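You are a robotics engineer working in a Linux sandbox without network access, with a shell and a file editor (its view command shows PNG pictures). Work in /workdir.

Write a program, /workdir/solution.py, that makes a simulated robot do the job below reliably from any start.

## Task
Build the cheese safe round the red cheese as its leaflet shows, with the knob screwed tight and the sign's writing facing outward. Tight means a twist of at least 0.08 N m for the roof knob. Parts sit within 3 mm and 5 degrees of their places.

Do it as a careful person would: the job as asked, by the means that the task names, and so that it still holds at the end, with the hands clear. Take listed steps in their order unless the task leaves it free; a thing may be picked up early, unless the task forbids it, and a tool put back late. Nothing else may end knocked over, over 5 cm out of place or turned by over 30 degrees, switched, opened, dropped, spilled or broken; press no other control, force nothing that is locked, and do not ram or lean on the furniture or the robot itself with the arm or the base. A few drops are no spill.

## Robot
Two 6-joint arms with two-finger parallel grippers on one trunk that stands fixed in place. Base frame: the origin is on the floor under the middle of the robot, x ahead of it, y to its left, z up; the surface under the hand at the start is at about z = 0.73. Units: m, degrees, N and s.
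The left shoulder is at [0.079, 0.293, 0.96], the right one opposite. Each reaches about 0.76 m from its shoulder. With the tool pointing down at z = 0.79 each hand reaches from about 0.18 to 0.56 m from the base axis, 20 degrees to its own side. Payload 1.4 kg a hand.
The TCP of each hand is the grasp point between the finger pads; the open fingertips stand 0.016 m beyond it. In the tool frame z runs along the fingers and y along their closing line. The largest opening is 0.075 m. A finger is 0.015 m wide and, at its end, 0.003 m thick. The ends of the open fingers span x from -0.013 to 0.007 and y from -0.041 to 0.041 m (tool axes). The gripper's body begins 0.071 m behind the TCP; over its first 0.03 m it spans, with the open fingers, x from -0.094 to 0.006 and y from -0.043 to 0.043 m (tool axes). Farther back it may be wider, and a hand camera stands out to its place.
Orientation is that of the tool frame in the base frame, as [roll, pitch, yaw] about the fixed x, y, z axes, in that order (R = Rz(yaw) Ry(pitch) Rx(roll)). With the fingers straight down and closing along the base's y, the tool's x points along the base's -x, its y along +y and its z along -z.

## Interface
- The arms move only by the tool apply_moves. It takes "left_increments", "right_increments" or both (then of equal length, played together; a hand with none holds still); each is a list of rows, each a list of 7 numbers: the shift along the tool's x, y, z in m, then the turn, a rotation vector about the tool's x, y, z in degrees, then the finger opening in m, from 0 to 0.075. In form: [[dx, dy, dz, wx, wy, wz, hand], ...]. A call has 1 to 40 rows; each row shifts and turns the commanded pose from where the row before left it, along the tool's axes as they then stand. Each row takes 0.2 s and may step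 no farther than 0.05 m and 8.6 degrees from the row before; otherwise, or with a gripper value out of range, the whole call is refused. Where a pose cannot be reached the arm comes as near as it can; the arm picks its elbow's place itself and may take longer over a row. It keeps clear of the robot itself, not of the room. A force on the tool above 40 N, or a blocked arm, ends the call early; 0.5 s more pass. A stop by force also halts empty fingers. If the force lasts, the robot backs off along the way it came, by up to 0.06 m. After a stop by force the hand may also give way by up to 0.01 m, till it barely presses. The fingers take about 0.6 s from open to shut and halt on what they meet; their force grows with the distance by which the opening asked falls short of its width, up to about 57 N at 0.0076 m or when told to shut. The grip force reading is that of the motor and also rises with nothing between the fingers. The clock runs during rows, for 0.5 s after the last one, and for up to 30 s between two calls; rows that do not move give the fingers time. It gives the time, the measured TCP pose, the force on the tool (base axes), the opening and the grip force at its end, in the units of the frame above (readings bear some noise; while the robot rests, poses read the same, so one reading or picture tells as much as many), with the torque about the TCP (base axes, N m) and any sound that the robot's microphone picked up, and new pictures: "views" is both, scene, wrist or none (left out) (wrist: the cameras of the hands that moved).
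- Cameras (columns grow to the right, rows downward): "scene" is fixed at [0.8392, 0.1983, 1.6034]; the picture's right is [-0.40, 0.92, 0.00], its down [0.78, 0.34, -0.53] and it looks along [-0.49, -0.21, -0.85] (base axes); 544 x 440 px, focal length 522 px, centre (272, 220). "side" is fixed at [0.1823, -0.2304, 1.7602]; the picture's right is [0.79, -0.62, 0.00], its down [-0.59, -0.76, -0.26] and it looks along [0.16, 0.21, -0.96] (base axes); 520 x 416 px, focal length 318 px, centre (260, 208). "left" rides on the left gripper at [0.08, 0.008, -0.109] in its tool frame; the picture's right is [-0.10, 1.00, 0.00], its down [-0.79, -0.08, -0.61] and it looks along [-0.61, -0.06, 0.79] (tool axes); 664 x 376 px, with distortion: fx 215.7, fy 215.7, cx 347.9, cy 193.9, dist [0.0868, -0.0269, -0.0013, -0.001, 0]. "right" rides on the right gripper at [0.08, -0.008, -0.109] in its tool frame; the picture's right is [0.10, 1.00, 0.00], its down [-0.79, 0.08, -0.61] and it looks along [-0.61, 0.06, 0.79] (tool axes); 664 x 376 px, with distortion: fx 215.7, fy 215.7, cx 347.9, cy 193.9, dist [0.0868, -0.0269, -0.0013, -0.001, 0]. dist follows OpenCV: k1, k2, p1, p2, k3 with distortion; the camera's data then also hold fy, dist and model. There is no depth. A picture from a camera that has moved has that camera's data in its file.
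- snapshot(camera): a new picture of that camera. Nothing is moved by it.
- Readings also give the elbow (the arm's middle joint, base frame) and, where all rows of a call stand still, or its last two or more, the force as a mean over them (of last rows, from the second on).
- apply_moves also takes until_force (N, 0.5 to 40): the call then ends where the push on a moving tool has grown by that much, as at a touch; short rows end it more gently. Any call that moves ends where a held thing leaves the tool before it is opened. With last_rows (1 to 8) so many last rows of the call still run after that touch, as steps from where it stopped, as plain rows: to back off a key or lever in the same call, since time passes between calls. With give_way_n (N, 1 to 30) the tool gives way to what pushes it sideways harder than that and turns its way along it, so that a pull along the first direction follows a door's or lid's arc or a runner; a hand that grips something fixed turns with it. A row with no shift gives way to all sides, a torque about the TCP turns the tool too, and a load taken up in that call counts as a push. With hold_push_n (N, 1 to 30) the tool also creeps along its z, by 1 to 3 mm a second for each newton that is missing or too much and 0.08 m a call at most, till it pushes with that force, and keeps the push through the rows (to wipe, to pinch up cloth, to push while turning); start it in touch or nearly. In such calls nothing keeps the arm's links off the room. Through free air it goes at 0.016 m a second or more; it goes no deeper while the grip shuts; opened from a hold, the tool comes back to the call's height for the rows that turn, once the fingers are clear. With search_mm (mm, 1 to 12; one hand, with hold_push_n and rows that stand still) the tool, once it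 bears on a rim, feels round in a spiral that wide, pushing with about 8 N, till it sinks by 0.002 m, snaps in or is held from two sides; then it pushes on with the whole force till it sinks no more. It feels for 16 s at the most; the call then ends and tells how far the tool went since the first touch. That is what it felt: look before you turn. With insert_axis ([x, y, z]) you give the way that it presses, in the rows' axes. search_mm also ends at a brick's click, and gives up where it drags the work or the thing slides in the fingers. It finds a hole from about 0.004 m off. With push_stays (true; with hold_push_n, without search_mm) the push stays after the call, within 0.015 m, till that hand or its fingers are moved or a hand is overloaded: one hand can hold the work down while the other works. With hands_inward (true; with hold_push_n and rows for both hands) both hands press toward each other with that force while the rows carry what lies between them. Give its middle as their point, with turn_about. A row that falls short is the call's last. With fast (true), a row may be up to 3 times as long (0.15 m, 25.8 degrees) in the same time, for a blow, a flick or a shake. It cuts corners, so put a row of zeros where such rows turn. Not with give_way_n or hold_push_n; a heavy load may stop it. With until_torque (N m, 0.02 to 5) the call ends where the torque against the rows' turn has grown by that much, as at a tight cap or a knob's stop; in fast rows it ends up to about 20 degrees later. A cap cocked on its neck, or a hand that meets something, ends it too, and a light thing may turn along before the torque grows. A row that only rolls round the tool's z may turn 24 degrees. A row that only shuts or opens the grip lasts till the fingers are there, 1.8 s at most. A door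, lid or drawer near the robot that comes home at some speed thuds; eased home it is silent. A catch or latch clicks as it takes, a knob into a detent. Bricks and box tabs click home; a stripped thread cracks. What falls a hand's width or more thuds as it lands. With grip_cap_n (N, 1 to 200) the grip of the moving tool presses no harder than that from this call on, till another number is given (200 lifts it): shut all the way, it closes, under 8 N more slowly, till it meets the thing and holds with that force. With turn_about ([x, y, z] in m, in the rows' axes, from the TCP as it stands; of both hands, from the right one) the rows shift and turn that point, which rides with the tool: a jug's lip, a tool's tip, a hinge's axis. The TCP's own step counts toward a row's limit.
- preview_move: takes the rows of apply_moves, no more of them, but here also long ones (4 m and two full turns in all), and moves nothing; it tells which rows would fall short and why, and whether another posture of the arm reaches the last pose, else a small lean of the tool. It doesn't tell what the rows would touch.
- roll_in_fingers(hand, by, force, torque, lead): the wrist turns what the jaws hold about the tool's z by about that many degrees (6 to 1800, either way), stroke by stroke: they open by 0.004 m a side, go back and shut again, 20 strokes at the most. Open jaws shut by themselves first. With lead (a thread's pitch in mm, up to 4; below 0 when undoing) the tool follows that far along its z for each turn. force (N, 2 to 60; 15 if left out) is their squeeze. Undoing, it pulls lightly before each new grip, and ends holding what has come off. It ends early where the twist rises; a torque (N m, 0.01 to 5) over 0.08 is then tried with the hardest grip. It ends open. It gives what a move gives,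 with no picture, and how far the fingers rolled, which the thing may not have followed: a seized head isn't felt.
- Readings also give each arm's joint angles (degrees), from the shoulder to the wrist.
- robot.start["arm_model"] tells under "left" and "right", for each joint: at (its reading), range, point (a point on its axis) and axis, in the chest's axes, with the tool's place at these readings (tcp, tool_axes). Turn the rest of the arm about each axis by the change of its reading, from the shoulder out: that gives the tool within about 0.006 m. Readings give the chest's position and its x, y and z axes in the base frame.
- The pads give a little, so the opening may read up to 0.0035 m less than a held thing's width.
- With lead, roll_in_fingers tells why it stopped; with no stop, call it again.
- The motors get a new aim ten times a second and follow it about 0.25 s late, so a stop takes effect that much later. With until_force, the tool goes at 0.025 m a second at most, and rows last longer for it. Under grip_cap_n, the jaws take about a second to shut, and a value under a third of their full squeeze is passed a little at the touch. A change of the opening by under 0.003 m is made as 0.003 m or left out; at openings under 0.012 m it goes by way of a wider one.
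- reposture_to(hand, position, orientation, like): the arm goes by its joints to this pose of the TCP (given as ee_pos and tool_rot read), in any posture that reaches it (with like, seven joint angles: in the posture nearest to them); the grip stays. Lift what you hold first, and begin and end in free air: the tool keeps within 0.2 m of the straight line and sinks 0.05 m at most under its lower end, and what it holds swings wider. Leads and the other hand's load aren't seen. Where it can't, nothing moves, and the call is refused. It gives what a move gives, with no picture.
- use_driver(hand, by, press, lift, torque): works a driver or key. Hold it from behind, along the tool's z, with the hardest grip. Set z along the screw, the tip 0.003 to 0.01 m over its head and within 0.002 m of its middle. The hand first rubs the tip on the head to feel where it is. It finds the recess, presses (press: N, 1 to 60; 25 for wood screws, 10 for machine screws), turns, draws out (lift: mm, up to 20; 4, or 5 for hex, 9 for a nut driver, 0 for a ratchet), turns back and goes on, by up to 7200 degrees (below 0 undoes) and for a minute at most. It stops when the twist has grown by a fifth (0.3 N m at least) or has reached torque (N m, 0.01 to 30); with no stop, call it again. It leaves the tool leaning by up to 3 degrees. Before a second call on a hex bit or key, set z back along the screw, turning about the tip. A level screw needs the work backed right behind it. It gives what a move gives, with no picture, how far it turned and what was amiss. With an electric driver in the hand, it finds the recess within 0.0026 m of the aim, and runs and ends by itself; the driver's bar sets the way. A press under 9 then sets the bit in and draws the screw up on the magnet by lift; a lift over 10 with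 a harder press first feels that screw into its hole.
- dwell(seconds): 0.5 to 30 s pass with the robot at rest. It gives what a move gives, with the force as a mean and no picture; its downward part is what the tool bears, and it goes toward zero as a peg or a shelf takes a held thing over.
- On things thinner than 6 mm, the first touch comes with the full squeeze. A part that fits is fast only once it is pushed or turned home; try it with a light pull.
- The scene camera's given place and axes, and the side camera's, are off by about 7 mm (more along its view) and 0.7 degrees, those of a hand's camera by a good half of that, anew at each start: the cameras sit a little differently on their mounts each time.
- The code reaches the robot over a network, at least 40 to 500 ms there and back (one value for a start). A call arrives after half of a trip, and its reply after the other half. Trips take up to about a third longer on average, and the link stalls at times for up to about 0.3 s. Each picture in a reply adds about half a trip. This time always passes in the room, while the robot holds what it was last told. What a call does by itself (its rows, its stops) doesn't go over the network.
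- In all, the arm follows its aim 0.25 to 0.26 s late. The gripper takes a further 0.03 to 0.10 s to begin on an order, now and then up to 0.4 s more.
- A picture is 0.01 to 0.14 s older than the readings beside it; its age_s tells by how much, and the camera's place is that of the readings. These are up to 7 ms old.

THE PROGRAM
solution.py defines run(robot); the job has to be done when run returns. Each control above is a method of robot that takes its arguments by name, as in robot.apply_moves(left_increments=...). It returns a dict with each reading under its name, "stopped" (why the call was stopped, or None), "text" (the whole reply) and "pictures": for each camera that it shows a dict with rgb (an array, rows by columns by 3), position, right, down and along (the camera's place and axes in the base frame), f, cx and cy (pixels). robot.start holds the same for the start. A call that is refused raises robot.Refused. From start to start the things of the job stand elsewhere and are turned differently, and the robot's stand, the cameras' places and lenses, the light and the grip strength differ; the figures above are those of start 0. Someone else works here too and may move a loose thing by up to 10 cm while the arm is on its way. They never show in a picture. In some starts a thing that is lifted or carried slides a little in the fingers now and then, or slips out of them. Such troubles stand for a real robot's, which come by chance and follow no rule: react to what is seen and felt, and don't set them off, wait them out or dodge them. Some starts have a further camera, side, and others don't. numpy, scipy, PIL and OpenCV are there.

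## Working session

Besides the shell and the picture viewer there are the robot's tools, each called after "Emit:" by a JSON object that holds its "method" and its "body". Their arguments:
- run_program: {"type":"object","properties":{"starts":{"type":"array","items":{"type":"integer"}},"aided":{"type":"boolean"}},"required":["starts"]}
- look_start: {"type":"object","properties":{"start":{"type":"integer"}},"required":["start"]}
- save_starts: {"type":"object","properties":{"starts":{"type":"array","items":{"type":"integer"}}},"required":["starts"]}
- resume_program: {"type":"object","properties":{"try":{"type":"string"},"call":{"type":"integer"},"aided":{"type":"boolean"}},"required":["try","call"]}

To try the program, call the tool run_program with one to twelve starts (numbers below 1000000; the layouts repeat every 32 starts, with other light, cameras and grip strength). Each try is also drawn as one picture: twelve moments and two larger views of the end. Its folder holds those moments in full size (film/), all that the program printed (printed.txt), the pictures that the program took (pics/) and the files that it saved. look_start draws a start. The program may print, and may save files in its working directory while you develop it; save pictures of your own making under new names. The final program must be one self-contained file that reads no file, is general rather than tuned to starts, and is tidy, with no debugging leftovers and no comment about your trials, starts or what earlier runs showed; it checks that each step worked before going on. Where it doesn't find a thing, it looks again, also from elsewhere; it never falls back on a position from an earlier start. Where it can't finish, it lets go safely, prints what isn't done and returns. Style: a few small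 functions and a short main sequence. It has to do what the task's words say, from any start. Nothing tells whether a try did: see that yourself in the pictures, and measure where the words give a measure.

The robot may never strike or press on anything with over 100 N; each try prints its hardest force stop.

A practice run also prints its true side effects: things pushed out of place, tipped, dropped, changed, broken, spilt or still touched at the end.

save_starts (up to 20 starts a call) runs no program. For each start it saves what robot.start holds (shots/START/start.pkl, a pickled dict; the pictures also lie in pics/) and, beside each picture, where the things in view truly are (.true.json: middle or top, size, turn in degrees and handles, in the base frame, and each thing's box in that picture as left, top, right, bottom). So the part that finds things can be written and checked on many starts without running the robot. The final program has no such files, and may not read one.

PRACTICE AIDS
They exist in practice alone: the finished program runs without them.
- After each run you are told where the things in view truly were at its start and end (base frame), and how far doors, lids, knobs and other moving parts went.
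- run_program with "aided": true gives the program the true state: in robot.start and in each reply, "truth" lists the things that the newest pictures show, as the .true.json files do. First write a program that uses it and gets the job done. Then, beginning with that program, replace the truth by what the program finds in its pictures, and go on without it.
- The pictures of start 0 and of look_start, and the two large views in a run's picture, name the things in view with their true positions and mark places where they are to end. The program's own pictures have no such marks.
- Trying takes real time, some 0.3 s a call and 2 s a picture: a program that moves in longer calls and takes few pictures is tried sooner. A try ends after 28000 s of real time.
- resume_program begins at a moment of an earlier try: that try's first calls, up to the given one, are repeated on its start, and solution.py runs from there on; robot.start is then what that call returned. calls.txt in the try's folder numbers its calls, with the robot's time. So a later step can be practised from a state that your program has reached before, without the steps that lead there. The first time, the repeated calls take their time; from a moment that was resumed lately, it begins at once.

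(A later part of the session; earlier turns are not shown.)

```bash
cd /workdir && cat src/e_bench.py
```

```text
# ---------------------------------------------------------------- looking

class Bench:
    """The arms, and what is known of the things on the table."""

    def __init__(self, robot):
        self.left, self.right = self.arms = Arm(robot, 'left'), Arm(robot, 'right')
        self.board, self.base = Part('board', BENCH, at()), Part('base', BASE, at())
        self.posts = [Part('post', POST, at(70, y, 28, yaw), .3, sunk=15) for y, yaw in POST_RACK]
        self.screens = [Part('screen', SCREEN, at(-32 - 46 * k, 252, 13), .2, sunk=17) for k in range(4)]
        self.roof = Part('roof', ROOF, at(30, -218, 21.4), 1.8)
        self.sign = Part('sign', SIGN, at(-175, 117, 12), .3, sunk=10, beside=(0, 7))
        self.dish = Part('dish', DISH, weight=.6, wobble=3, slack=2.4)
        self.cheese = Part('cheese', CHEESE, weight=1, squeeze=4.5, wobble=8)
        self.knob = Part('knob', KNOB, weight=.1, squeeze=20, rests=[at(), tipped(69)])
        self.parts = [self.board, self.base, self.dish, self.cheese, *self.posts, *self.screens,
                      self.roof, self.knob, self.sign]
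        self.safe = [self.base]

    def other(self, arm):
        return self.right if arm is self.left else self.left

    def nearest(self, part):
        """The arms, that with the nearer shoulder first."""
        return sorted(self.arms, key=lambda arm: norm(arm.shoulder() - part.pose[:3, 3]))

    def shapes(self, test=lambda part: True):
        return [(part.solids, part.pose) for part in self.parts if part.pose is not None and test(part)]

    def hands(self):
        return [arm.shape() for arm in self.arms]

    def all_but(self, *parts):
        return self.hands() + self.shapes(lambda p: p not in parts)

    def look(self, arm, view=None):
        """Takes a picture and finds the camera's true pose in it from the landmarks."""
        view = view or arm.picture()
        marks, others = self.shapes(lambda p: p.landmark), self.shapes(lambda p: not p.landmark) + self.hands()
        doubt = arm.expect(arm.camera)[1] + np.diag(spread(.7, .2) ** 2)
        fit = Fit([view], marks, others, view.camera, doubt * 2)
        if fit.match < .68:
            wider = Fit([view], marks, others, view.camera, doubt * 12)
            if wider.match > max(fit.match + .08, .55) and wider.count > .8 * fit.count:
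                fit, arm.doubt = wider, arm.doubt * 2
        view.located = fit.match > .3 and fit.count > 60
        if view.located:
            arm.learn(arm.camera, view.camera @ inv(twist(fit.twist)), fit.information)
            self.left.site = self.right.site = at(*(self.left.board_place() + self.right.board_place()) / 2)
        view.camera = arm.camera()
        return view

    def find_board(self, arm):
        """Roughly, by its green; then by its edges. Tells whether it was found."""
        view = arm.picture()
        arm.seat_camera(view)
        colour = tint(cv2.blur(view.rgb, (3, 3)))
        green = np.where((colour[..., 0] < -.06) & (colour[..., 1] > .08), 1, -1).astype(np.float32)
        grid = np.mgrid[:len(green):4, :green.shape[1]:4][::-1].transpose(1, 2, 0).astype(float)
        hidden = cast(self.hands(), view.camera[:3, 3], view.rays(grid.reshape(-1, 2)))[1].reshape(grid.shape[:2]) >= 0
        green *= cv2.resize((~hidden & view.shows(grid)).astype(np.float32), green.shape[::-1])
        spots = np.mgrid[-255:165:12, -380:400:12, 10:11].reshape(3, -1).T
        seen = cast(self.shapes(), view.camera[:3, 3], unit(spots - view.camera[:3, 3]))[3]
        expected = np.where(seen[:, 1] > seen[:, 0], 1, -.6)
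        local, root = apply(inv(view.camera), spots), np.linalg.cholesky(arm.expect(arm.camera)[1])

        def score(steps, stage):
            twists = steps @ root.T
            points = (local - twists[:, None, :3]) @ Rotation.from_rotvec(twists[:, 3:]).as_matrix()
            soft = cv2.GaussianBlur(green, (0, 0), 1 + 10 * .7 ** stage)
            values = cv2.remap(soft, view.project(points).astype(np.float32), None, cv2.INTER_LINEAR)
            return (values * expected).mean(1) - .001 * (steps ** 2).sum(1)
        view.camera = view.camera @ twist(root @ best_of(score, 6, 12, 500))
        hand = arm.shape()[0], view.camera @ inv(arm.camera()) @ arm.tool()
        fit = Fit([view], self.shapes(), [hand], at(-50, 0, BOARD_TOP), spread(5, 1.5))
        if fit.match > .42 and fit.count > 200:
            arm.learn(arm.camera, inv(fit.move) @ view.camera, np.diag(spread(1.5, .3) ** -2))
            view.camera = arm.camera()
            return self.look(arm, view).located
        return False

    def patches(self, view, part):
        """The likeliest places on the table where the picture shows the part's colour, each with its strength."""
        height = BOARD_TOP + .6 * np.ptp(part.corners, axis=0).min()
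        spots = np.mgrid[-260:140:3, -480:480:3, 0:1][..., 0].transpose(1, 2, 0) + [0, 0, height]
        pixels, eye, own = view.pixels(spots), view.camera[:3, 3], tint(part.solids[0].colour)
        hits = cast(self.all_but(part), eye, unit(spots.reshape(-1, 3) - eye))
        _, which, _, known = [a.reshape(*spots.shape[:2], -1) for a in hits]
        seen, colour = view.shows(pixels) & ~np.isin(which[..., 0], (0, 1)), tint(sample(view.rgb, pixels))
        board = colour[seen & (known == GREEN).all(-1)]
        if len(board) < 100:
            return
        miss = (colour - np.median(board, 0) - .85 * (own - tint(np.array(GREEN)))) / [.05 + .2 * own[0], .06, .4]
        like = np.exp(-.5 * (miss ** 2).sum(-1)) * seen * (norm((tint(known) - own)[..., :2], axis=-1) > .1)
        size = max(solid.radius for solid in part.solids) / 6
        blobs = cv2.GaussianBlur(like, (0, 0), size) - cv2.GaussianBlur(like, (0, 0), 3 * size)
        for _ in range(3):
            k = np.unravel_index(blobs.argmax(), blobs.shape)
            if blobs[k] > .15:
                yield spots[k], blobs[k]
            blobs[norm(spots - spots[k], axis=-1) < 12 * size] = 0

    def supports(self, part, x, y, reach=12):
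        """The heights of what lies under this place or just beside it, the hollow dish apart."""
        scene = self.shapes(lambda p: p not in (part, self.dish))
        drops = [cast(scene, np.array([x + d, y + d, 500]), DOWN[None])[0][0] for d in (-reach, reach)]
        return {round(500 - min(drop, 500)) for drop in drops}

    def borne(self, part, T):
        """Tells whether the part, at this pose, would stand on something and neither float nor cut into it."""
        foot = apply(T, part.corners)[:, 2].min() + part.sunk
        return any(abs(foot - z) < 7 for z in self.supports(part, *apply(T, part.middle)[:2], 2))

    def guesses(self, part, x, y):
        """The poses in which the part may lie at this place."""
        turns = [at(yaw=yaw) @ rest for rest in part.rests for yaw in range(0, 360 if tilt(rest) else 1, 30)]
        return [part.resting(turn, x, y, z) for z in self.supports(part, x, y) for turn in turns]

    def search(self, views, part, hints):
        """Searches pictures for a part, at these poses and where the first shows its colour. Gives its pose or None.

        A part that has tipped over offers more poses to fit by chance, but matches less well where it does lie so.
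        """
        found, others = [], self.all_but(part)
        doubt = spread([7, 7, .4 * part.wobble], [part.wobble, part.wobble, 12])
        guesses = [(T, bonus) for spot, bonus in self.patches(views[0], part) for T in self.guesses(part, *spot[:2])]
        hinted = [(T, max([.3] + [bonus + .03 for guess, bonus in guesses if norm(gap(guess, T)[:2]) < 30]))
                  for T in hints]
        for guess, bonus in hinted + guesses:
            fit = Fit(views, [(part.solids, guess)], others, at(*apply(guess, part.middle)), doubt, 2)
            merit, over = fit.support / (fit.count + 12) + bonus, .06 * (tilt(guess) > 30)
            if merit > .8 + over:
                found.append((merit + over + .1 * self.borne(part, fit.move @ guess), fit.move @ guess))
        log('search', part.name, 'merit %.2f' % max([.8] + [m for m, _ in found]), bool(found) and told(part, max(found, key=lambda pair: pair[0])[1]))
        return max(found, key=lambda pair: pair[0])[1] if found else None

    def refit(self, views, parts, doubt, least=.3, shifts=((0, 0),), points=0):
        """Fits parts that move as one to pictures, from each of these shifts on. Gives the best fit, or None."""
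        frame = at(*apply(parts[0].pose, parts[0].middle))
        fits = [(Fit(views, [(p.solids, T @ p.pose) for p in parts], self.all_but(*parts), T @ frame, doubt, 2.5), T)
                for T in (at(*shift) for shift in shifts)]
        fit, T = max(fits, key=lambda pair: pair[0].support)
        if fit.match < least or fit.count < points:
            return None
        for part in parts:
            part.pose = fit.move @ T @ part.pose
        return fit

    def sees(self, view, part):
        """Tells whether the part is still about where it was, and notes where exactly."""
        loose = spread([1.5, 1.5, .5] + np.array([.3, .3, .35]) * part.wobble, [part.wobble, part.wobble, 5])
        doubt = spread([1, 1, .3], .5) if part.landmark else loose
        return self.refit([view], [part], doubt, .45) is not None

    def follow(self, views, arm, turned=True):
        """Fits what the arm holds to pictures, also where it has slid down or may have turned in the fingers."""
        part, tool = arm.held, arm.tool()
        guesses = [(drop, at(*tool[:3, 3]), spread([.8, .8, 2.5], .6)) for drop in (0, 5, 11, 18)]
        guesses += [(drop, tool, spread([3, .7, 3], [.7, 5, 1])) for drop in (0, 8) if turned]
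        best, found = None, None
        for drop, frame, doubt in guesses:
            guess = raised(part.pose, -drop)
            fit = Fit(views, [(part.solids, guess)], self.all_but(part), frame, doubt, 2.5)
            if best is None or (fit.match > max(best.match + .02, .55) and fit.support > 1.05 * best.support):
                best, found = fit, fit.move @ guess
        if best.match > .4 and best.count > 30:
            part.pose, part.grip = found, inv(tool) @ found

    def watch(self, arm):
        """Brings the safe's pose up to date. Gives both hands' pictures, this one's first, and whether it shows."""
        own = self.look(arm)
        seen = self.refit([own], self.safe, flat(.8, .4))
        side = self.look(self.other(arm))
        safe = self.shapes(lambda p: p in self.safe)
        fit = Fit([side], safe, self.all_but(*self.safe), self.base.pose, spread(1, .3), 2.5)
        side.camera = inv(fit.move) @ side.camera
        return [own, side] if fit.match > .3 else [own], max(fit.match, seen.match if seen else 0) > .38

    def room(self, arm, tool, opening=None, but=()):
        """How clear the hand, with what it holds, would be of the things on the table."""
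        ours = [(hand_shape(round(arm.width if opening is None else opening)), tool)]
        if arm.held:
            ours.append((arm.held.solids, tool @ arm.held.grip))
        return clearance(ours, self.shapes(lambda p: p is not arm.held and p not in but))

    def rooms(self, arm, q):
        """The tool's place over the table, and its room from the things, the other hand and the arm's limits."""
        tool, opening = arm.true_chain(q)[0], round(arm.width if arm.held else arm.opening)
        apart = clearance([(hand_shape(opening), tool)], [self.other(arm).shape()], 65) - 40
        return tool[:2, 3], np.array([self.room(arm, tool, opening), apart, 25 if arm.margin(q) > -1 else -25])

    def spare(self, arm, commands, ends, floor):
        """The least room along the commands beyond what is needed, which grows with the distance from the ends."""
        q, least = arm.q, 0
        for A, B in zip([arm.command] + commands, commands):
            for command in line(A, B, 12):
                q = arm.settle(arm.chain, command, q)
                place, room = self.rooms(arm, q)
                needed = np.min([there - 2.5 + .3 * norm(place - end) for end, there in ends], 0).clip(max=[18, 0, 0])
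                least = min(least, (room - needed).min(), 0 if (room > needed.clip(max=4)).all() else floor)
                if least <= floor:
                    return least
        return least

    def travel(self, arm, goal):
        """Goes to the goal by the first way that is well clear of the things, the other hand and the trunk."""
        if goal is None:
            raise Failed('the %s arm cannot reach' % arm.side)
        end = arm.joints_for(goal)
        ends = [self.rooms(arm, q) for q in (arm.settle(arm.chain, arm.command, arm.q), end + arm.bend(end))]
        best, most = None, -14
        for way in arm.ways(arm.aimed(), goal):
            commands = arm.route(way, 32)
            spare = self.spare(arm, commands, ends, most)
            if spare > most:
                best, most = commands, spare
            if most >= 0:
                break
        log('travel', arm.side, 'spare %.1f' % most, best and len(best))
        if best is None:
            raise Failed('no clear way for the %s arm' % arm.side)
        arm.play(best)
```

```bash
cd /workdir && cp solution.py final_v3.py && ls runs | sed 's/.*start//' | sort -n | uniq | awk '$1>1200' | tr '\n' ' '; echo; df -h /workdir | tail -1; md5sum solution.py
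```

```text
/dev/vda        252G   21G   61G  26% /
29fbf3842704f66d76b6a2cee035e21d  solution.py
```

Emit:
{"method": "run_program", "body": {"starts": [2000,2001,2002,2003,2004,2005,2006,2007,2008,2009,2010,2011]}}

```text
start 2000: the program ran to its end; ended at 1036 s after 524 calls; force stops 0; side effects: none; picture: runs/053_start2000/film.png
truly, at the start (base frame, m): corner post middle [0.605, 0.185, 0.802], turned -90.0 degrees; corner post middle [0.605, 0.127, 0.802], turned 0.0 degrees; corner post middle [0.605, 0.069, 0.802], turned -90.0 degrees; corner post middle [0.605, 0.011, 0.802], turned -180.0 degrees; fly screen middle [0.365, 0.13, 0.79], turned -90.0 degrees; fly screen middle [0.411, 0.13, 0.79], turned -90.0 degrees; fly screen middle [0.457, 0.13, 0.79], turned -90.0 degrees; fly screen middle [0.503, 0.13, 0.79], turned -90.0 degrees; cheese dish middle [0.39, -0.275, 0.75], turned -90.0 degrees; waxed cheese truckle middle [0.45, -0.47, 0.751], turned -62.0 degrees; cheese safe roof middle [0.565, -0.34, 0.763], turned -90.0 degrees; slate sign middle [0.36, -0.005, 0.765], turned -90.0 degrees; roof knob middle [0.314, -0.038, 0.745], turned -130.0 degrees; green work board middle [0.49, -0.11, 0.745], turned -90.0 degrees; cheese safe base middle [0.525, -0.122, 0.754], turned -90.0 degrees
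truly, at the end (base frame, m): corner post middle [0.534, 0.01, 0.808], turned 180.0 degrees; corner post middle [0.408, -0.111, 0.808], turned -2.0 degrees; corner post middle [0.41, 0.013, 0.808], turned -89.0 degrees; corner post middle [0.532, -0.114, 0.808], turned 90.0 degrees; fly screen middle [0.41, -0.049, 0.811], turned -91.0 degrees; fly screen middle [0.473, 0.011, 0.811], turned -1.0 degrees; fly screen middle [0.471, -0.113, 0.811], turned -1.0 degrees; fly screen middle [0.533, -0.052, 0.811], turned -91.0 degrees; cheese dish middle [0.472, -0.052, 0.774], turned -90.0 degrees; waxed cheese truckle middle [0.471, -0.052, 0.789], turned -61.0 degrees; cheese safe roof middle [0.471, -0.05, 0.871], turned -91.0 degrees; slate sign middle [0.36, -0.005, 0.765], turned -90.0 degrees; roof knob middle [0.415, -0.043, 0.886], turned -74.0 degrees; cheese safe base middle [0.46, -0.05, 0.754], turned -91.0 degrees; green work board middle [0.49, -0.11, 0.745], turned -90.0 degrees
Trouble: the knob slipped from the fingers.
Trouble: the knob slipped from the fingers.
Trouble: the knob slipped from the fingers.
Trouble: the knob slipped from the fingers.
Trouble: the knob slipped from the fingers.
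Trouble: the knob slipped from the fingers.
Trouble: the knob slipped from the fingers.
Trouble: the knob slipped from the fingers.
Not done: knob, screwing, sign, writing outward.

start 2001: the program ran to its end; ended at 1109 s after 558 calls; force stops 0; side effects: none; picture: runs/053_start2001/film.png
truly, at the start (base frame, m): corner post middle [0.605, 0.335, 0.802], turned -90.0 degrees; corner post middle [0.605, 0.277, 0.802], turned 0.0 degrees; corner post middle [0.605, 0.219, 0.802], turned -90.0 degrees; corner post middle [0.605, 0.161, 0.802], turned -180.0 degrees; fly screen middle [0.365, 0.28, 0.79], turned -90.0 degrees; fly screen middle [0.411, 0.28, 0.79], turned -90.0 degrees; fly screen middle [0.457, 0.28, 0.79], turned -90.0 degrees; fly screen middle [0.503, 0.28, 0.79], turned -90.0 degrees; cheese dish middle [0.411, -0.142, 0.75], turned 107.0 degrees; waxed cheese truckle middle [0.38, -0.323, 0.751], turned 162.0 degrees; cheese safe roof middle [0.565, -0.19, 0.763], turned -90.0 degrees; slate sign middle [0.36, 0.145, 0.765], turned -90.0 degrees; roof knob middle [0.332, -0.015, 0.755], turned -122.0 degrees; green work board middle [0.49, 0.04, 0.745], turned -90.0 degrees; cheese safe base middle [0.524, 0.028, 0.754], turned -90.0 degrees
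truly, at the end (base frame, m): corner post middle [0.535, 0.162, 0.808], turned 179.0 degrees; corner post middle [0.409, 0.04, 0.808], turned -2.0 degrees; corner post middle [0.411, 0.164, 0.808], turned -91.0 degrees; corner post middle [0.532, 0.038, 0.808], turned 90.0 degrees; fly screen middle [0.41, 0.102, 0.811], turned -91.0 degrees; fly screen middle [0.473, 0.163, 0.811], turned -1.0 degrees; fly screen middle [0.47, 0.038, 0.811], turned -1.0 degrees; fly screen middle [0.534, 0.101, 0.811], turned -91.0 degrees; cheese dish middle [0.473, 0.1, 0.774], turned 113.0 degrees; waxed cheese truckle middle [0.471, 0.101, 0.789], turned -169.0 degrees; cheese safe roof middle [0.555, -0.188, 0.763], turned -94.0 degrees; slate sign middle [0.36, 0.145, 0.765], turned -90.0 degrees; roof knob middle [0.332, -0.015, 0.755], turned -122.0 degrees; cheese safe base middle [0.461, 0.101, 0.754], turned -91.0 degrees; green work board middle [0.49, 0.04, 0.745], turned -90.0 degrees
Trouble: the right arm cannot reach.
Trouble: the cheese is not seated.
Trouble: the roof slipped from the fingers.
Trouble: the roof slipped from the fingers.
Trouble: the roof slipped from the fingers.
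Trouble: the roof slipped from the fingers.
Trouble: the roof slipped from the fingers.
Trouble: the roof slipped from the fingers.
Trouble: the roof slipped from the fingers.
Trouble: the roof slipped from the fingers.
Not done: roof, knob, screwing, sign, writing outward.

start 2002: the program ran to its end; ended at 1408 s after 711 calls; force stops 0; side effects: none; picture: runs/053_start2002/film.png
truly, at the start (base frame, m): corner post middle [0.555, 0.285, 0.802], turned -90.0 degrees; corner post middle [0.555, 0.227, 0.802], turned 0.0 degrees; corner post middle [0.555, 0.169, 0.802], turned -90.0 degrees; corner post middle [0.555, 0.111, 0.802], turned -180.0 degrees; fly screen middle [0.315, 0.23, 0.79], turned -90.0 degrees; fly screen middle [0.361, 0.23, 0.79], turned -90.0 degrees; fly screen middle [0.407, 0.23, 0.79], turned -90.0 degrees; fly screen middle [0.453, 0.23, 0.79], turned -90.0 degrees; cheese dish middle [0.34, -0.175, 0.75], turned -90.0 degrees; waxed cheese truckle middle [0.384, -0.271, 0.761], turned 9.0 degrees; cheese safe roof middle [0.515, -0.24, 0.763], turned -90.0 degrees; slate sign middle [0.31, 0.095, 0.765], turned -90.0 degrees; roof knob middle [0.316, -0.088, 0.755], turned 119.0 degrees; green work board middle [0.44, -0.01, 0.745], turned -90.0 degrees; cheese safe base middle [0.475, -0.022, 0.754], turned -90.0 degrees; cheese safe leaflet middle [0.727, 0.034, 0.863], turned -91.0 degrees
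truly, at the end (base frame, m): corner post middle [0.516, 0.076, 0.808], turned 180.0 degrees; corner post middle [0.39, -0.047, 0.808], turned -1.0 degrees; corner post middle [0.392, 0.077, 0.808], turned -90.0 degrees; corner post middle [0.514, -0.048, 0.808], turned 90.0 degrees; fly screen middle [0.391, 0.016, 0.811], turned -91.0 degrees; fly screen middle [0.454, 0.076, 0.811], turned -1.0 degrees; fly screen middle [0.452, -0.048, 0.811], turned -1.0 degrees; fly screen middle [0.515, 0.013, 0.811], turned -91.0 degrees; cheese dish middle [0.453, 0.013, 0.774], turned -86.0 degrees; waxed cheese truckle middle [0.453, 0.015, 0.789], turned 7.0 degrees; cheese safe roof middle [0.453, 0.015, 0.871], turned -92.0 degrees; slate sign middle [0.364, 0.015, 0.771], turned -90.0 degrees; roof knob middle [0.453, 0.015, 0.886], turned 152.0 degrees; green work board middle [0.44, -0.01, 0.745], turned -90.0 degrees; cheese safe base middle [0.442, 0.015, 0.754], turned -90.0 degrees
Trouble: the cheese is not seated.

start 2003: the program ran to its end; ended at 1563 s after 648 calls; force stops 0; side effects: none; picture: runs/053_start2003/film.png
truly, at the start (base frame, m): corner post middle [0.605, 0.235, 0.802], turned -90.0 degrees; corner post middle [0.605, 0.177, 0.802], turned 0.0 degrees; corner post middle [0.605, 0.119, 0.802], turned -90.0 degrees; corner post middle [0.605, 0.061, 0.802], turned 180.0 degrees; fly screen middle [0.365, 0.18, 0.79], turned -90.0 degrees; fly screen middle [0.411, 0.18, 0.79], turned -90.0 degrees; fly screen middle [0.457, 0.18, 0.79], turned -90.0 degrees; fly screen middle [0.503, 0.18, 0.79], turned -90.0 degrees; cheese dish middle [0.419, -0.234, 0.75], turned 116.0 degrees; waxed cheese truckle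 middle [0.409, -0.355, 0.761], turned 77.0 degrees; cheese safe roof middle [0.565, -0.29, 0.763], turned -90.0 degrees; slate sign middle [0.36, 0.045, 0.765], turned -90.0 degrees; roof knob middle [0.316, 0.13, 0.745], turned 90.0 degrees; green work board middle [0.49, -0.06, 0.745], turned -90.0 degrees; cheese safe base middle [0.524, -0.072, 0.754], turned -90.0 degrees
truly, at the end (base frame, m): corner post middle [0.536, 0.059, 0.808], turned -180.0 degrees; corner post middle [0.411, -0.064, 0.808], turned -1.0 degrees; corner post middle [0.412, 0.06, 0.808], turned -90.0 degrees; corner post middle [0.535, -0.065, 0.808], turned 90.0 degrees; fly screen middle [0.412, -0.001, 0.811], turned -91.0 degrees; fly screen middle [0.475, 0.059, 0.811], turned -1.0 degrees; fly screen middle [0.472, -0.065, 0.811], turned -1.0 degrees; fly screen middle [0.535, -0.004, 0.811], turned -91.0 degrees; cheese dish middle [0.475, -0.004, 0.774], turned 113.0 degrees; waxed cheese truckle middle [0.474, -0.004, 0.789], turned 78.0 degrees; cheese safe roof middle [0.474, -0.003, 0.871], turned -91.0 degrees; slate sign middle [0.384, -0.003, 0.771], turned -90.0 degrees; roof knob middle [0.474, -0.003, 0.886], turned 85.0 degrees; cheese safe base middle [0.463, -0.003, 0.754], turned -90.0 degrees; green work board middle [0.49, -0.06, 0.745], turned -90.0 degrees

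start 2004: the program ran to its end; ended at 1478 s after 709 calls; force stops 0; side effects: none; picture: runs/053_start2004/film.png
truly, at the start (base frame, m): corner post middle [0.605, 0.235, 0.802], turned -90.0 degrees; corner post middle [0.605, 0.177, 0.802], turned 0.0 degrees; corner post middle [0.605, 0.119, 0.802], turned -90.0 degrees; corner post middle [0.605, 0.061, 0.802], turned -180.0 degrees; fly screen middle [0.365, 0.18, 0.79], turned -90.0 degrees; fly screen middle [0.411, 0.18, 0.79], turned -90.0 degrees; fly screen middle [0.457, 0.18, 0.79], turned -90.0 degrees; fly screen middle [0.503, 0.18, 0.79], turned -90.0 degrees; cheese dish middle [0.39, -0.225, 0.75], turned -90.0 degrees; waxed cheese truckle middle [0.356, -0.351, 0.761], turned -47.0 degrees; cheese safe roof middle [0.565, -0.29, 0.763], turned -90.0 degrees; slate sign middle [0.36, 0.045, 0.765], turned -90.0 degrees; roof knob middle [0.356, -0.113, 0.755], turned 28.0 degrees; cheese safe base middle [0.524, -0.072, 0.754], turned -90.0 degrees; green work board middle [0.49, -0.06, 0.745], turned -90.0 degrees
truly, at the end (base frame, m): corner post middle [0.535, 0.059, 0.808], turned 179.0 degrees; corner post middle [0.408, -0.062, 0.808], turned -1.0 degrees; corner post middle [0.411, 0.062, 0.808], turned -91.0 degrees; corner post middle [0.532, -0.065, 0.808], turned 89.0 degrees; fly screen middle [0.41, 0.001, 0.811], turned -92.0 degrees; fly screen middle [0.474, 0.061, 0.811], turned -2.0 degrees; fly screen middle [0.47, -0.063, 0.811], turned -2.0 degrees; fly screen middle [0.534, -0.003, 0.811], turned -92.0 degrees; cheese dish middle [0.472, -0.003, 0.774], turned -91.0 degrees; waxed cheese truckle middle [0.473, -0.002, 0.789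], turned 15.0 degrees; cheese safe roof middle [0.472, -0.001, 0.871], turned -92.0 degrees; slate sign middle [0.383, 0.0, 0.771], turned -91.0 degrees; roof knob middle [0.472, -0.001, 0.886], turned 25.0 degrees; cheese safe base middle [0.461, -0.001, 0.754], turned -91.0 degrees; green work board middle [0.49, -0.06, 0.745], turned -90.0 degrees
Trouble: the cheese is not seated.

start 2005: the program ran to its end; ended at 1457 s after 676 calls; force stops 0; side effects: none; picture: runs/053_start2005/film.png
truly, at the start (base frame, m): corner post middle [0.555, 0.335, 0.802], turned -90.0 degrees; corner post middle [0.555, 0.277, 0.802], turned 0.0 degrees; corner post middle [0.555, 0.219, 0.802], turned -90.0 degrees; corner post middle [0.555, 0.161, 0.802], turned -180.0 degrees; fly screen middle [0.315, 0.28, 0.79], turned -90.0 degrees; fly screen middle [0.361, 0.28, 0.79], turned -90.0 degrees; fly screen middle [0.407, 0.28, 0.79], turned -90.0 degrees; fly screen middle [0.453, 0.28, 0.79], turned -90.0 degrees; cheese dish middle [0.34, -0.125, 0.75], turned -90.0 degrees; waxed cheese truckle middle [0.351, -0.331, 0.751], turned -100.0 degrees; cheese safe roof middle [0.515, -0.19, 0.763], turned -90.0 degrees; slate sign middle [0.31, 0.145, 0.765], turned -90.0 degrees; roof knob middle [0.318, -0.024, 0.755], turned -90.0 degrees; cheese safe base middle [0.475, 0.028, 0.754], turned -90.0 degrees; green work board middle [0.44, 0.04, 0.745], turned -90.0 degrees
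truly, at the end (base frame, m): corner post middle [0.514, 0.126, 0.808], turned 180.0 degrees; corner post middle [0.388, 0.004, 0.808], turned -1.0 degrees; corner post middle [0.39, 0.129, 0.808], turned -91.0 degrees; corner post middle [0.512, 0.002, 0.808], turned 90.0 degrees; fly screen middle [0.389, 0.067, 0.811], turned -92.0 degrees; fly screen middle [0.453, 0.127, 0.811], turned -2.0 degrees; fly screen middle [0.45, 0.003, 0.811], turned -1.0 degrees; fly screen middle [0.513, 0.064, 0.811], turned -92.0 degrees; cheese dish middle [0.453, 0.065, 0.774], turned -91.0 degrees; waxed cheese truckle middle [0.452, 0.065, 0.789], turned -100.0 degrees; cheese safe roof middle [0.451, 0.065, 0.871], turned -92.0 degrees; slate sign middle [0.363, 0.066, 0.771], turned -91.0 degrees; roof knob middle [0.451, 0.065, 0.886], turned -64.0 degrees; green work board middle [0.44, 0.04, 0.745], turned -90.0 degrees; cheese safe base middle [0.441, 0.066, 0.754], turned -91.0 degrees

start 2006: the program ran to its end; ended at 1302 s after 664 calls; force stops 0; side effects: none; picture: runs/053_start2006/film.png
truly, at the start (base frame, m): corner post middle [0.555, 0.235, 0.802], turned -90.0 degrees; corner post middle [0.555, 0.177, 0.802], turned 0.0 degrees; corner post middle [0.555, 0.119, 0.802], turned -90.0 degrees; corner post middle [0.555, 0.061, 0.802], turned -180.0 degrees; fly screen middle [0.315, 0.18, 0.79], turned -90.0 degrees; fly screen middle [0.361, 0.18, 0.79], turned -90.0 degrees; fly screen middle [0.407, 0.18, 0.79], turned -90.0 degrees; fly screen middle [0.453, 0.18, 0.79], turned -90.0 degrees; cheese dish middle [0.326, -0.245, 0.75], turned 87.0 degrees; waxed cheese truckle middle [0.382, -0.422, 0.751],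 turned -32.0 degrees; cheese safe roof middle [0.515, -0.29, 0.763], turned -90.0 degrees; slate sign middle [0.31, 0.045, 0.765], turned -90.0 degrees; roof knob middle [0.279, -0.019, 0.755], turned 20.0 degrees; cheese safe base middle [0.475, -0.072, 0.754], turned -90.0 degrees; green work board middle [0.44, -0.06, 0.745], turned -90.0 degrees
truly, at the end (base frame, m): corner post middle [0.513, 0.028, 0.808], turned 180.0 degrees; corner post middle [0.387, -0.095, 0.808], turned 0.0 degrees; corner post middle [0.389, 0.029, 0.808], turned -90.0 degrees; corner post middle [0.512, -0.096, 0.808], turned 90.0 degrees; fly screen middle [0.388, -0.032, 0.811], turned -91.0 degrees; fly screen middle [0.452, 0.029, 0.811], turned -1.0 degrees; fly screen middle [0.449, -0.095, 0.811], turned -1.0 degrees; fly screen middle [0.512, -0.035, 0.811], turned -91.0 degrees; cheese dish middle [0.452, -0.034, 0.774], turned 90.0 degrees; waxed cheese truckle middle [0.45, -0.035, 0.789], turned -34.0 degrees; cheese safe roof middle [0.451, -0.033, 0.871], turned -91.0 degrees; slate sign middle [0.362, -0.033, 0.771], turned -91.0 degrees; roof knob middle [0.451, -0.033, 0.886], turned 19.0 degrees; cheese safe base middle [0.44, -0.033, 0.754], turned -90.0 degrees; green work board middle [0.44, -0.06, 0.745], turned -90.0 degrees

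start 2007: the program ran to its end; ended at 1326 s after 665 calls; force stops 0; side effects: none; picture: runs/053_start2007/film.png
truly, at the start (base frame, m): corner post middle [0.555, 0.235, 0.802], turned -90.0 degrees; corner post middle [0.555, 0.177, 0.802], turned 0.0 degrees; corner post middle [0.555, 0.119, 0.802], turned -90.0 degrees; corner post middle [0.555, 0.061, 0.802], turned 180.0 degrees; fly screen middle [0.315, 0.18, 0.79], turned -90.0 degrees; fly screen middle [0.361, 0.18, 0.79], turned -90.0 degrees; fly screen middle [0.407, 0.18, 0.79], turned -90.0 degrees; fly screen middle [0.453, 0.18, 0.79], turned -90.0 degrees; cheese dish middle [0.326, -0.17, 0.75], turned -173.0 degrees; waxed cheese truckle middle [0.277, -0.402, 0.758], turned 16.0 degrees; cheese safe roof middle [0.515, -0.29, 0.763], turned -90.0 degrees; slate sign middle [0.31, 0.045, 0.765], turned -90.0 degrees; roof knob middle [0.31, -0.052, 0.755], turned 101.0 degrees; cheese safe base middle [0.474, -0.072, 0.754], turned -90.0 degrees; green work board middle [0.44, -0.06, 0.745], turned -90.0 degrees
truly, at the end (base frame, m): corner post middle [0.515, 0.025, 0.808], turned 180.0 degrees; corner post middle [0.39, -0.097, 0.808], turned 0.0 degrees; corner post middle [0.391, 0.027, 0.808], turned -90.0 degrees; corner post middle [0.514, -0.099, 0.808], turned 90.0 degrees; fly screen middle [0.39, -0.035, 0.811], turned -91.0 degrees; fly screen middle [0.454, 0.026, 0.811], turned -1.0 degrees; fly screen middle [0.451, -0.098, 0.811], turned -1.0 degrees; fly screen middle [0.515, -0.037, 0.811], turned -91.0 degrees; cheese dish middle [0.453, -0.037, 0.774], turned -175.0 degrees; waxed cheese truckle middle [0.454, -0.037, 0.789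], turned 23.0 degrees; cheese safe roof middle [0.452, -0.036, 0.871], turned -92.0 degrees; slate sign middle [0.364, -0.036, 0.771], turned -90.0 degrees; roof knob middle [0.452, -0.036, 0.886], turned 71.0 degrees; green work board middle [0.44, -0.06, 0.745], turned -90.0 degrees; cheese safe base middle [0.442, -0.036, 0.754], turned -90.0 degrees; cheese safe leaflet middle [0.724, -0.002, 0.863], turned -91.0 degrees

start 2008: the program ran to its end; ended at 1367 s after 627 calls; force stops 0; side effects: none; picture: runs/053_start2008/film.png
truly, at the start (base frame, m): corner post middle [0.505, 0.185, 0.802], turned -90.0 degrees; corner post middle [0.505, 0.127, 0.802], turned 0.0 degrees; corner post middle [0.505, 0.069, 0.802], turned -90.0 degrees; corner post middle [0.505, 0.011, 0.802], turned -180.0 degrees; fly screen middle [0.265, 0.13, 0.79], turned -90.0 degrees; fly screen middle [0.311, 0.13, 0.79], turned -90.0 degrees; fly screen middle [0.357, 0.13, 0.79], turned -90.0 degrees; fly screen middle [0.403, 0.13, 0.79], turned -90.0 degrees; cheese dish middle [0.29, -0.275, 0.75], turned -90.0 degrees; waxed cheese truckle middle [0.317, -0.48, 0.751], turned -168.0 degrees; cheese safe roof middle [0.465, -0.34, 0.763], turned -90.0 degrees; slate sign middle [0.26, -0.005, 0.765], turned -90.0 degrees; roof knob middle [0.228, -0.117, 0.755], turned 102.0 degrees; cheese safe base middle [0.425, -0.122, 0.754], turned -90.0 degrees; green work board middle [0.39, -0.11, 0.745], turned -90.0 degrees; cheese safe leaflet middle [0.709, -0.074, 0.863], turned -102.0 degrees
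truly, at the end (base frame, m): corner post middle [0.498, -0.061, 0.808], turned 180.0 degrees; corner post middle [0.373, -0.184, 0.808], turned 0.0 degrees; corner post middle [0.374, -0.06, 0.808], turned -90.0 degrees; corner post middle [0.497, -0.184, 0.808], turned 90.0 degrees; fly screen middle [0.373, -0.121, 0.811], turned -91.0 degrees; fly screen middle [0.436, -0.06, 0.811], turned -1.0 degrees; fly screen middle [0.434, -0.184, 0.811], turned 179.0 degrees; fly screen middle [0.497, -0.123, 0.811], turned -91.0 degrees; cheese dish middle [0.436, -0.123, 0.774], turned -93.0 degrees; waxed cheese truckle middle [0.436, -0.124, 0.789], turned -168.0 degrees; cheese safe roof middle [0.435, -0.122, 0.871], turned -91.0 degrees; slate sign middle [0.347, -0.122, 0.771], turned -90.0 degrees; roof knob middle [0.435, -0.122, 0.886], turned -18.0 degrees; cheese safe base middle [0.425, -0.122, 0.754], turned -90.0 degrees; green work board middle [0.39, -0.11, 0.745], turned -90.0 degrees

start 2009: the program ran to its end; ended at 1352 s after 675 calls; force stops 0; side effects: none; picture: runs/053_start2009/film.png
truly, at the start (base frame, m): corner post middle [0.605, 0.285, 0.802], turned -90.0 degrees; corner post middle [0.605, 0.227, 0.802], turned 0.0 degrees; corner post middle [0.605, 0.169, 0.802], turned -90.0 degrees; corner post middle [0.605, 0.111, 0.802], turned -180.0 degrees; fly screen middle [0.365, 0.23, 0.79], turned -90.0 degrees; fly screen middle [0.411, 0.23, 0.79], turned -90.0 degrees; fly screen middle [0.457, 0.23, 0.79], turned -90.0 degrees; fly screen middle [0.503, 0.23, 0.79], turned -90.0 degrees; cheese dish middle [0.39, -0.175, 0.75], turned -90.0 degrees; waxed cheese truckle middle [0.408, -0.264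, 0.761], turned -115.0 degrees; cheese safe roof middle [0.565, -0.24, 0.763], turned -90.0 degrees; slate sign middle [0.36, 0.095, 0.765], turned -90.0 degrees; roof knob middle [0.343, -0.063, 0.755], turned -68.0 degrees; cheese safe base middle [0.525, -0.022, 0.754], turned -90.0 degrees; green work board middle [0.49, -0.01, 0.745], turned -90.0 degrees
truly, at the end (base frame, m): corner post middle [0.536, 0.11, 0.808], turned 179.0 degrees; corner post middle [0.409, -0.012, 0.808], turned -1.0 degrees; corner post middle [0.412, 0.112, 0.808], turned -91.0 degrees; corner post middle [0.533, -0.014, 0.808], turned 89.0 degrees; fly screen middle [0.411, 0.051, 0.811], turned -92.0 degrees; fly screen middle [0.474, 0.111, 0.811], turned -2.0 degrees; fly screen middle [0.471, -0.013, 0.811], turned -2.0 degrees; fly screen middle [0.534, 0.047, 0.811], turned -92.0 degrees; cheese dish middle [0.474, 0.048, 0.774], turned -91.0 degrees; waxed cheese truckle middle [0.472, 0.047, 0.789], turned -115.0 degrees; cheese safe roof middle [0.472, 0.049, 0.871], turned -92.0 degrees; slate sign middle [0.384, 0.05, 0.771], turned -91.0 degrees; roof knob middle [0.472, 0.049, 0.886], turned -70.0 degrees; cheese safe base middle [0.462, 0.049, 0.754], turned -91.0 degrees; green work board middle [0.49, -0.01, 0.745], turned -90.0 degrees

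start 2010: the program ran to its end; ended at 1784 s after 800 calls; force stops 0; side effects: none; picture: runs/053_start2010/film.png
truly, at the start (base frame, m): corner post middle [0.605, 0.285, 0.802], turned -90.0 degrees; corner post middle [0.605, 0.227, 0.802], turned 0.0 degrees; corner post middle [0.605, 0.169, 0.802], turned -90.0 degrees; corner post middle [0.605, 0.111, 0.802], turned -180.0 degrees; fly screen middle [0.365, 0.23, 0.79], turned -90.0 degrees; fly screen middle [0.411, 0.23, 0.79], turned -90.0 degrees; fly screen middle [0.457, 0.23, 0.79], turned -90.0 degrees; fly screen middle [0.503, 0.23, 0.79], turned -90.0 degrees; cheese dish middle [0.403, -0.191, 0.75], turned 155.0 degrees; waxed cheese truckle middle [0.423, -0.317, 0.761], turned 89.0 degrees; cheese safe roof middle [0.565, -0.24, 0.763], turned -90.0 degrees; slate sign middle [0.36, 0.095, 0.765], turned -90.0 degrees; roof knob middle [0.542, 0.143, 0.755], turned -63.0 degrees; cheese safe base middle [0.525, -0.022, 0.754], turned -90.0 degrees; green work board middle [0.49, -0.01, 0.745], turned -90.0 degrees
truly, at the end (base frame, m): corner post middle [0.535, 0.11, 0.808], turned 179.0 degrees; corner post middle [0.408, -0.011, 0.808], turned -1.0 degrees; corner post middle [0.411, 0.113, 0.808], turned -91.0 degrees; corner post middle [0.532, -0.014, 0.808], turned 89.0 degrees; fly screen middle [0.409, 0.052, 0.811], turned -92.0 degrees; fly screen middle [0.473, 0.112, 0.811], turned -2.0 degrees; fly screen middle [0.469, -0.012, 0.811], turned -2.0 degrees; fly screen middle [0.533, 0.048, 0.811], turned -92.0 degrees; cheese dish middle [0.473, 0.049, 0.774], turned 156.0 degrees; waxed cheese truckle middle [0.472, 0.049, 0.789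], turned 93.0 degrees; cheese safe roof middle [0.471, 0.05, 0.871], turned -92.0 degrees; slate sign middle [0.383, 0.051, 0.771], turned -91.0 degrees; roof knob middle [0.471, 0.05, 0.886], turned 151.0 degrees; cheese safe base middle [0.461, 0.05, 0.754], turned -91.0 degrees; green work board middle [0.49, -0.01, 0.745], turned -90.0 degrees

start 2011: the program ran to its end; ended at 1397 s after 657 calls; force stops 0; side effects: none; picture: runs/053_start2011/film.png
truly, at the start (base frame, m): corner post middle [0.605, 0.235, 0.802], turned -90.0 degrees; corner post middle [0.605, 0.177, 0.802], turned 0.0 degrees; corner post middle [0.605, 0.119, 0.802], turned -90.0 degrees; corner post middle [0.605, 0.061, 0.802], turned -180.0 degrees; fly screen middle [0.365, 0.18, 0.79], turned -90.0 degrees; fly screen middle [0.411, 0.18, 0.79], turned -90.0 degrees; fly screen middle [0.457, 0.18, 0.79], turned -90.0 degrees; fly screen middle [0.503, 0.18, 0.79], turned -90.0 degrees; cheese dish middle [0.39, -0.225, 0.75], turned -90.0 degrees; waxed cheese truckle middle [0.36, -0.4, 0.758], turned 117.0 degrees; cheese safe roof middle [0.565, -0.29, 0.763], turned -90.0 degrees; slate sign middle [0.36, 0.045, 0.765], turned -90.0 degrees; roof knob middle [0.373, -0.124, 0.755], turned 11.0 degrees; cheese safe base middle [0.524, -0.072, 0.754], turned -90.0 degrees; green work board middle [0.49, -0.06, 0.745], turned -90.0 degrees
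truly, at the end (base frame, m): corner post middle [0.534, 0.061, 0.808], turned 179.0 degrees; corner post middle [0.407, -0.06, 0.808], turned -1.0 degrees; corner post middle [0.411, 0.064, 0.808], turned -91.0 degrees; corner post middle [0.531, -0.063, 0.808], turned 89.0 degrees; fly screen middle [0.409, 0.003, 0.811], turned -92.0 degrees; fly screen middle [0.473, 0.062, 0.811], turned -2.0 degrees; fly screen middle [0.469, -0.061, 0.811], turned -2.0 degrees; fly screen middle [0.533, -0.002, 0.811], turned -92.0 degrees; cheese dish middle [0.472, -0.001, 0.774], turned -96.0 degrees; waxed cheese truckle middle [0.472, 0.0, 0.789], turned 114.0 degrees; cheese safe roof middle [0.471, 0.0, 0.871], turned -92.0 degrees; slate sign middle [0.382, 0.002, 0.771], turned -91.0 degrees; roof knob middle [0.471, 0.0, 0.886], turned 43.0 degrees; cheese safe base middle [0.46, 0.001, 0.754], turned -91.0 degrees; green work board middle [0.49, -0.06, 0.745], turned -90.0 degrees; cheese safe leaflet middle [0.796, 0.049, 0.863], turned -82.0 degrees
```

```bash
cd /workdir; tail -50 runs/053_start2000/calls.txt | cut -c1-230; echo; tail -48 runs/053_start2001/calls.txt | cut -c1-230 | head -16
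```

```text
475 970.0 s apply_moves
476 971.0 s apply_moves
477 971.9 s apply_moves
478 972.8 s apply_moves
479 973.7 s apply_moves
480 974.8 s apply_moves
481 975.7 s apply_moves
482 977.0 s apply_moves
483 978.4 s apply_moves
484 980.3 s apply_moves
485 982.9 s apply_moves
486 983.8 s apply_moves
487 984.7 s apply_moves
488 985.6 s apply_moves
489 986.6 s apply_moves
490 987.5 s apply_moves
491 988.5 s apply_moves
492 989.5 s apply_moves
493 990.8 s apply_moves
494 992.1 s apply_moves
495 994.1 s apply_moves
496 996.6 s apply_moves
497 997.5 s apply_moves
498 998.5 s apply_moves
499 999.4 s apply_moves
500 1000.5 s apply_moves
501 1001.4 s apply_moves
502 1002.4 s apply_moves
503 1003.4 s apply_moves
504 1004.7 s apply_moves
505 1006.0 s apply_moves
506 1008.0 s apply_moves
507 1010.5 s apply_moves
508 1011.5 s apply_moves
509 1012.4 s apply_moves
510 1013.3 s apply_moves
511 1014.2 s apply_moves
512 1015.2 s apply_moves
513 1016.2 s apply_moves
514 1017.1 s apply_moves
515 1018.5 s apply_moves
516 1019.8 s apply_moves
517 1021.8 s apply_moves
518 1024.4 s apply_moves
519 1025.3 s apply_moves
520 1026.2 s apply_moves
521 1027.1 s apply_moves
522 1028.1 s apply_moves
523 1030.3 s apply_moves
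524 1035.9 s apply_moves

511 1041.1 s apply_moves
512 1042.0 s apply_moves
513 1043.0 s apply_moves
514 1044.1 s apply_moves
515 1045.0 s apply_moves
516 1046.4 s apply_moves
517 1047.7 s apply_moves
518 1050.1 s apply_moves
519 1052.7 s apply_moves
520 1053.8 s apply_moves
521 1055.0 s apply_moves
522 1056.1 s apply_moves
523 1057.3 s apply_moves
524 1058.3 s apply_moves
525 1059.4 s apply_moves
526 1060.3 s apply_moves
```

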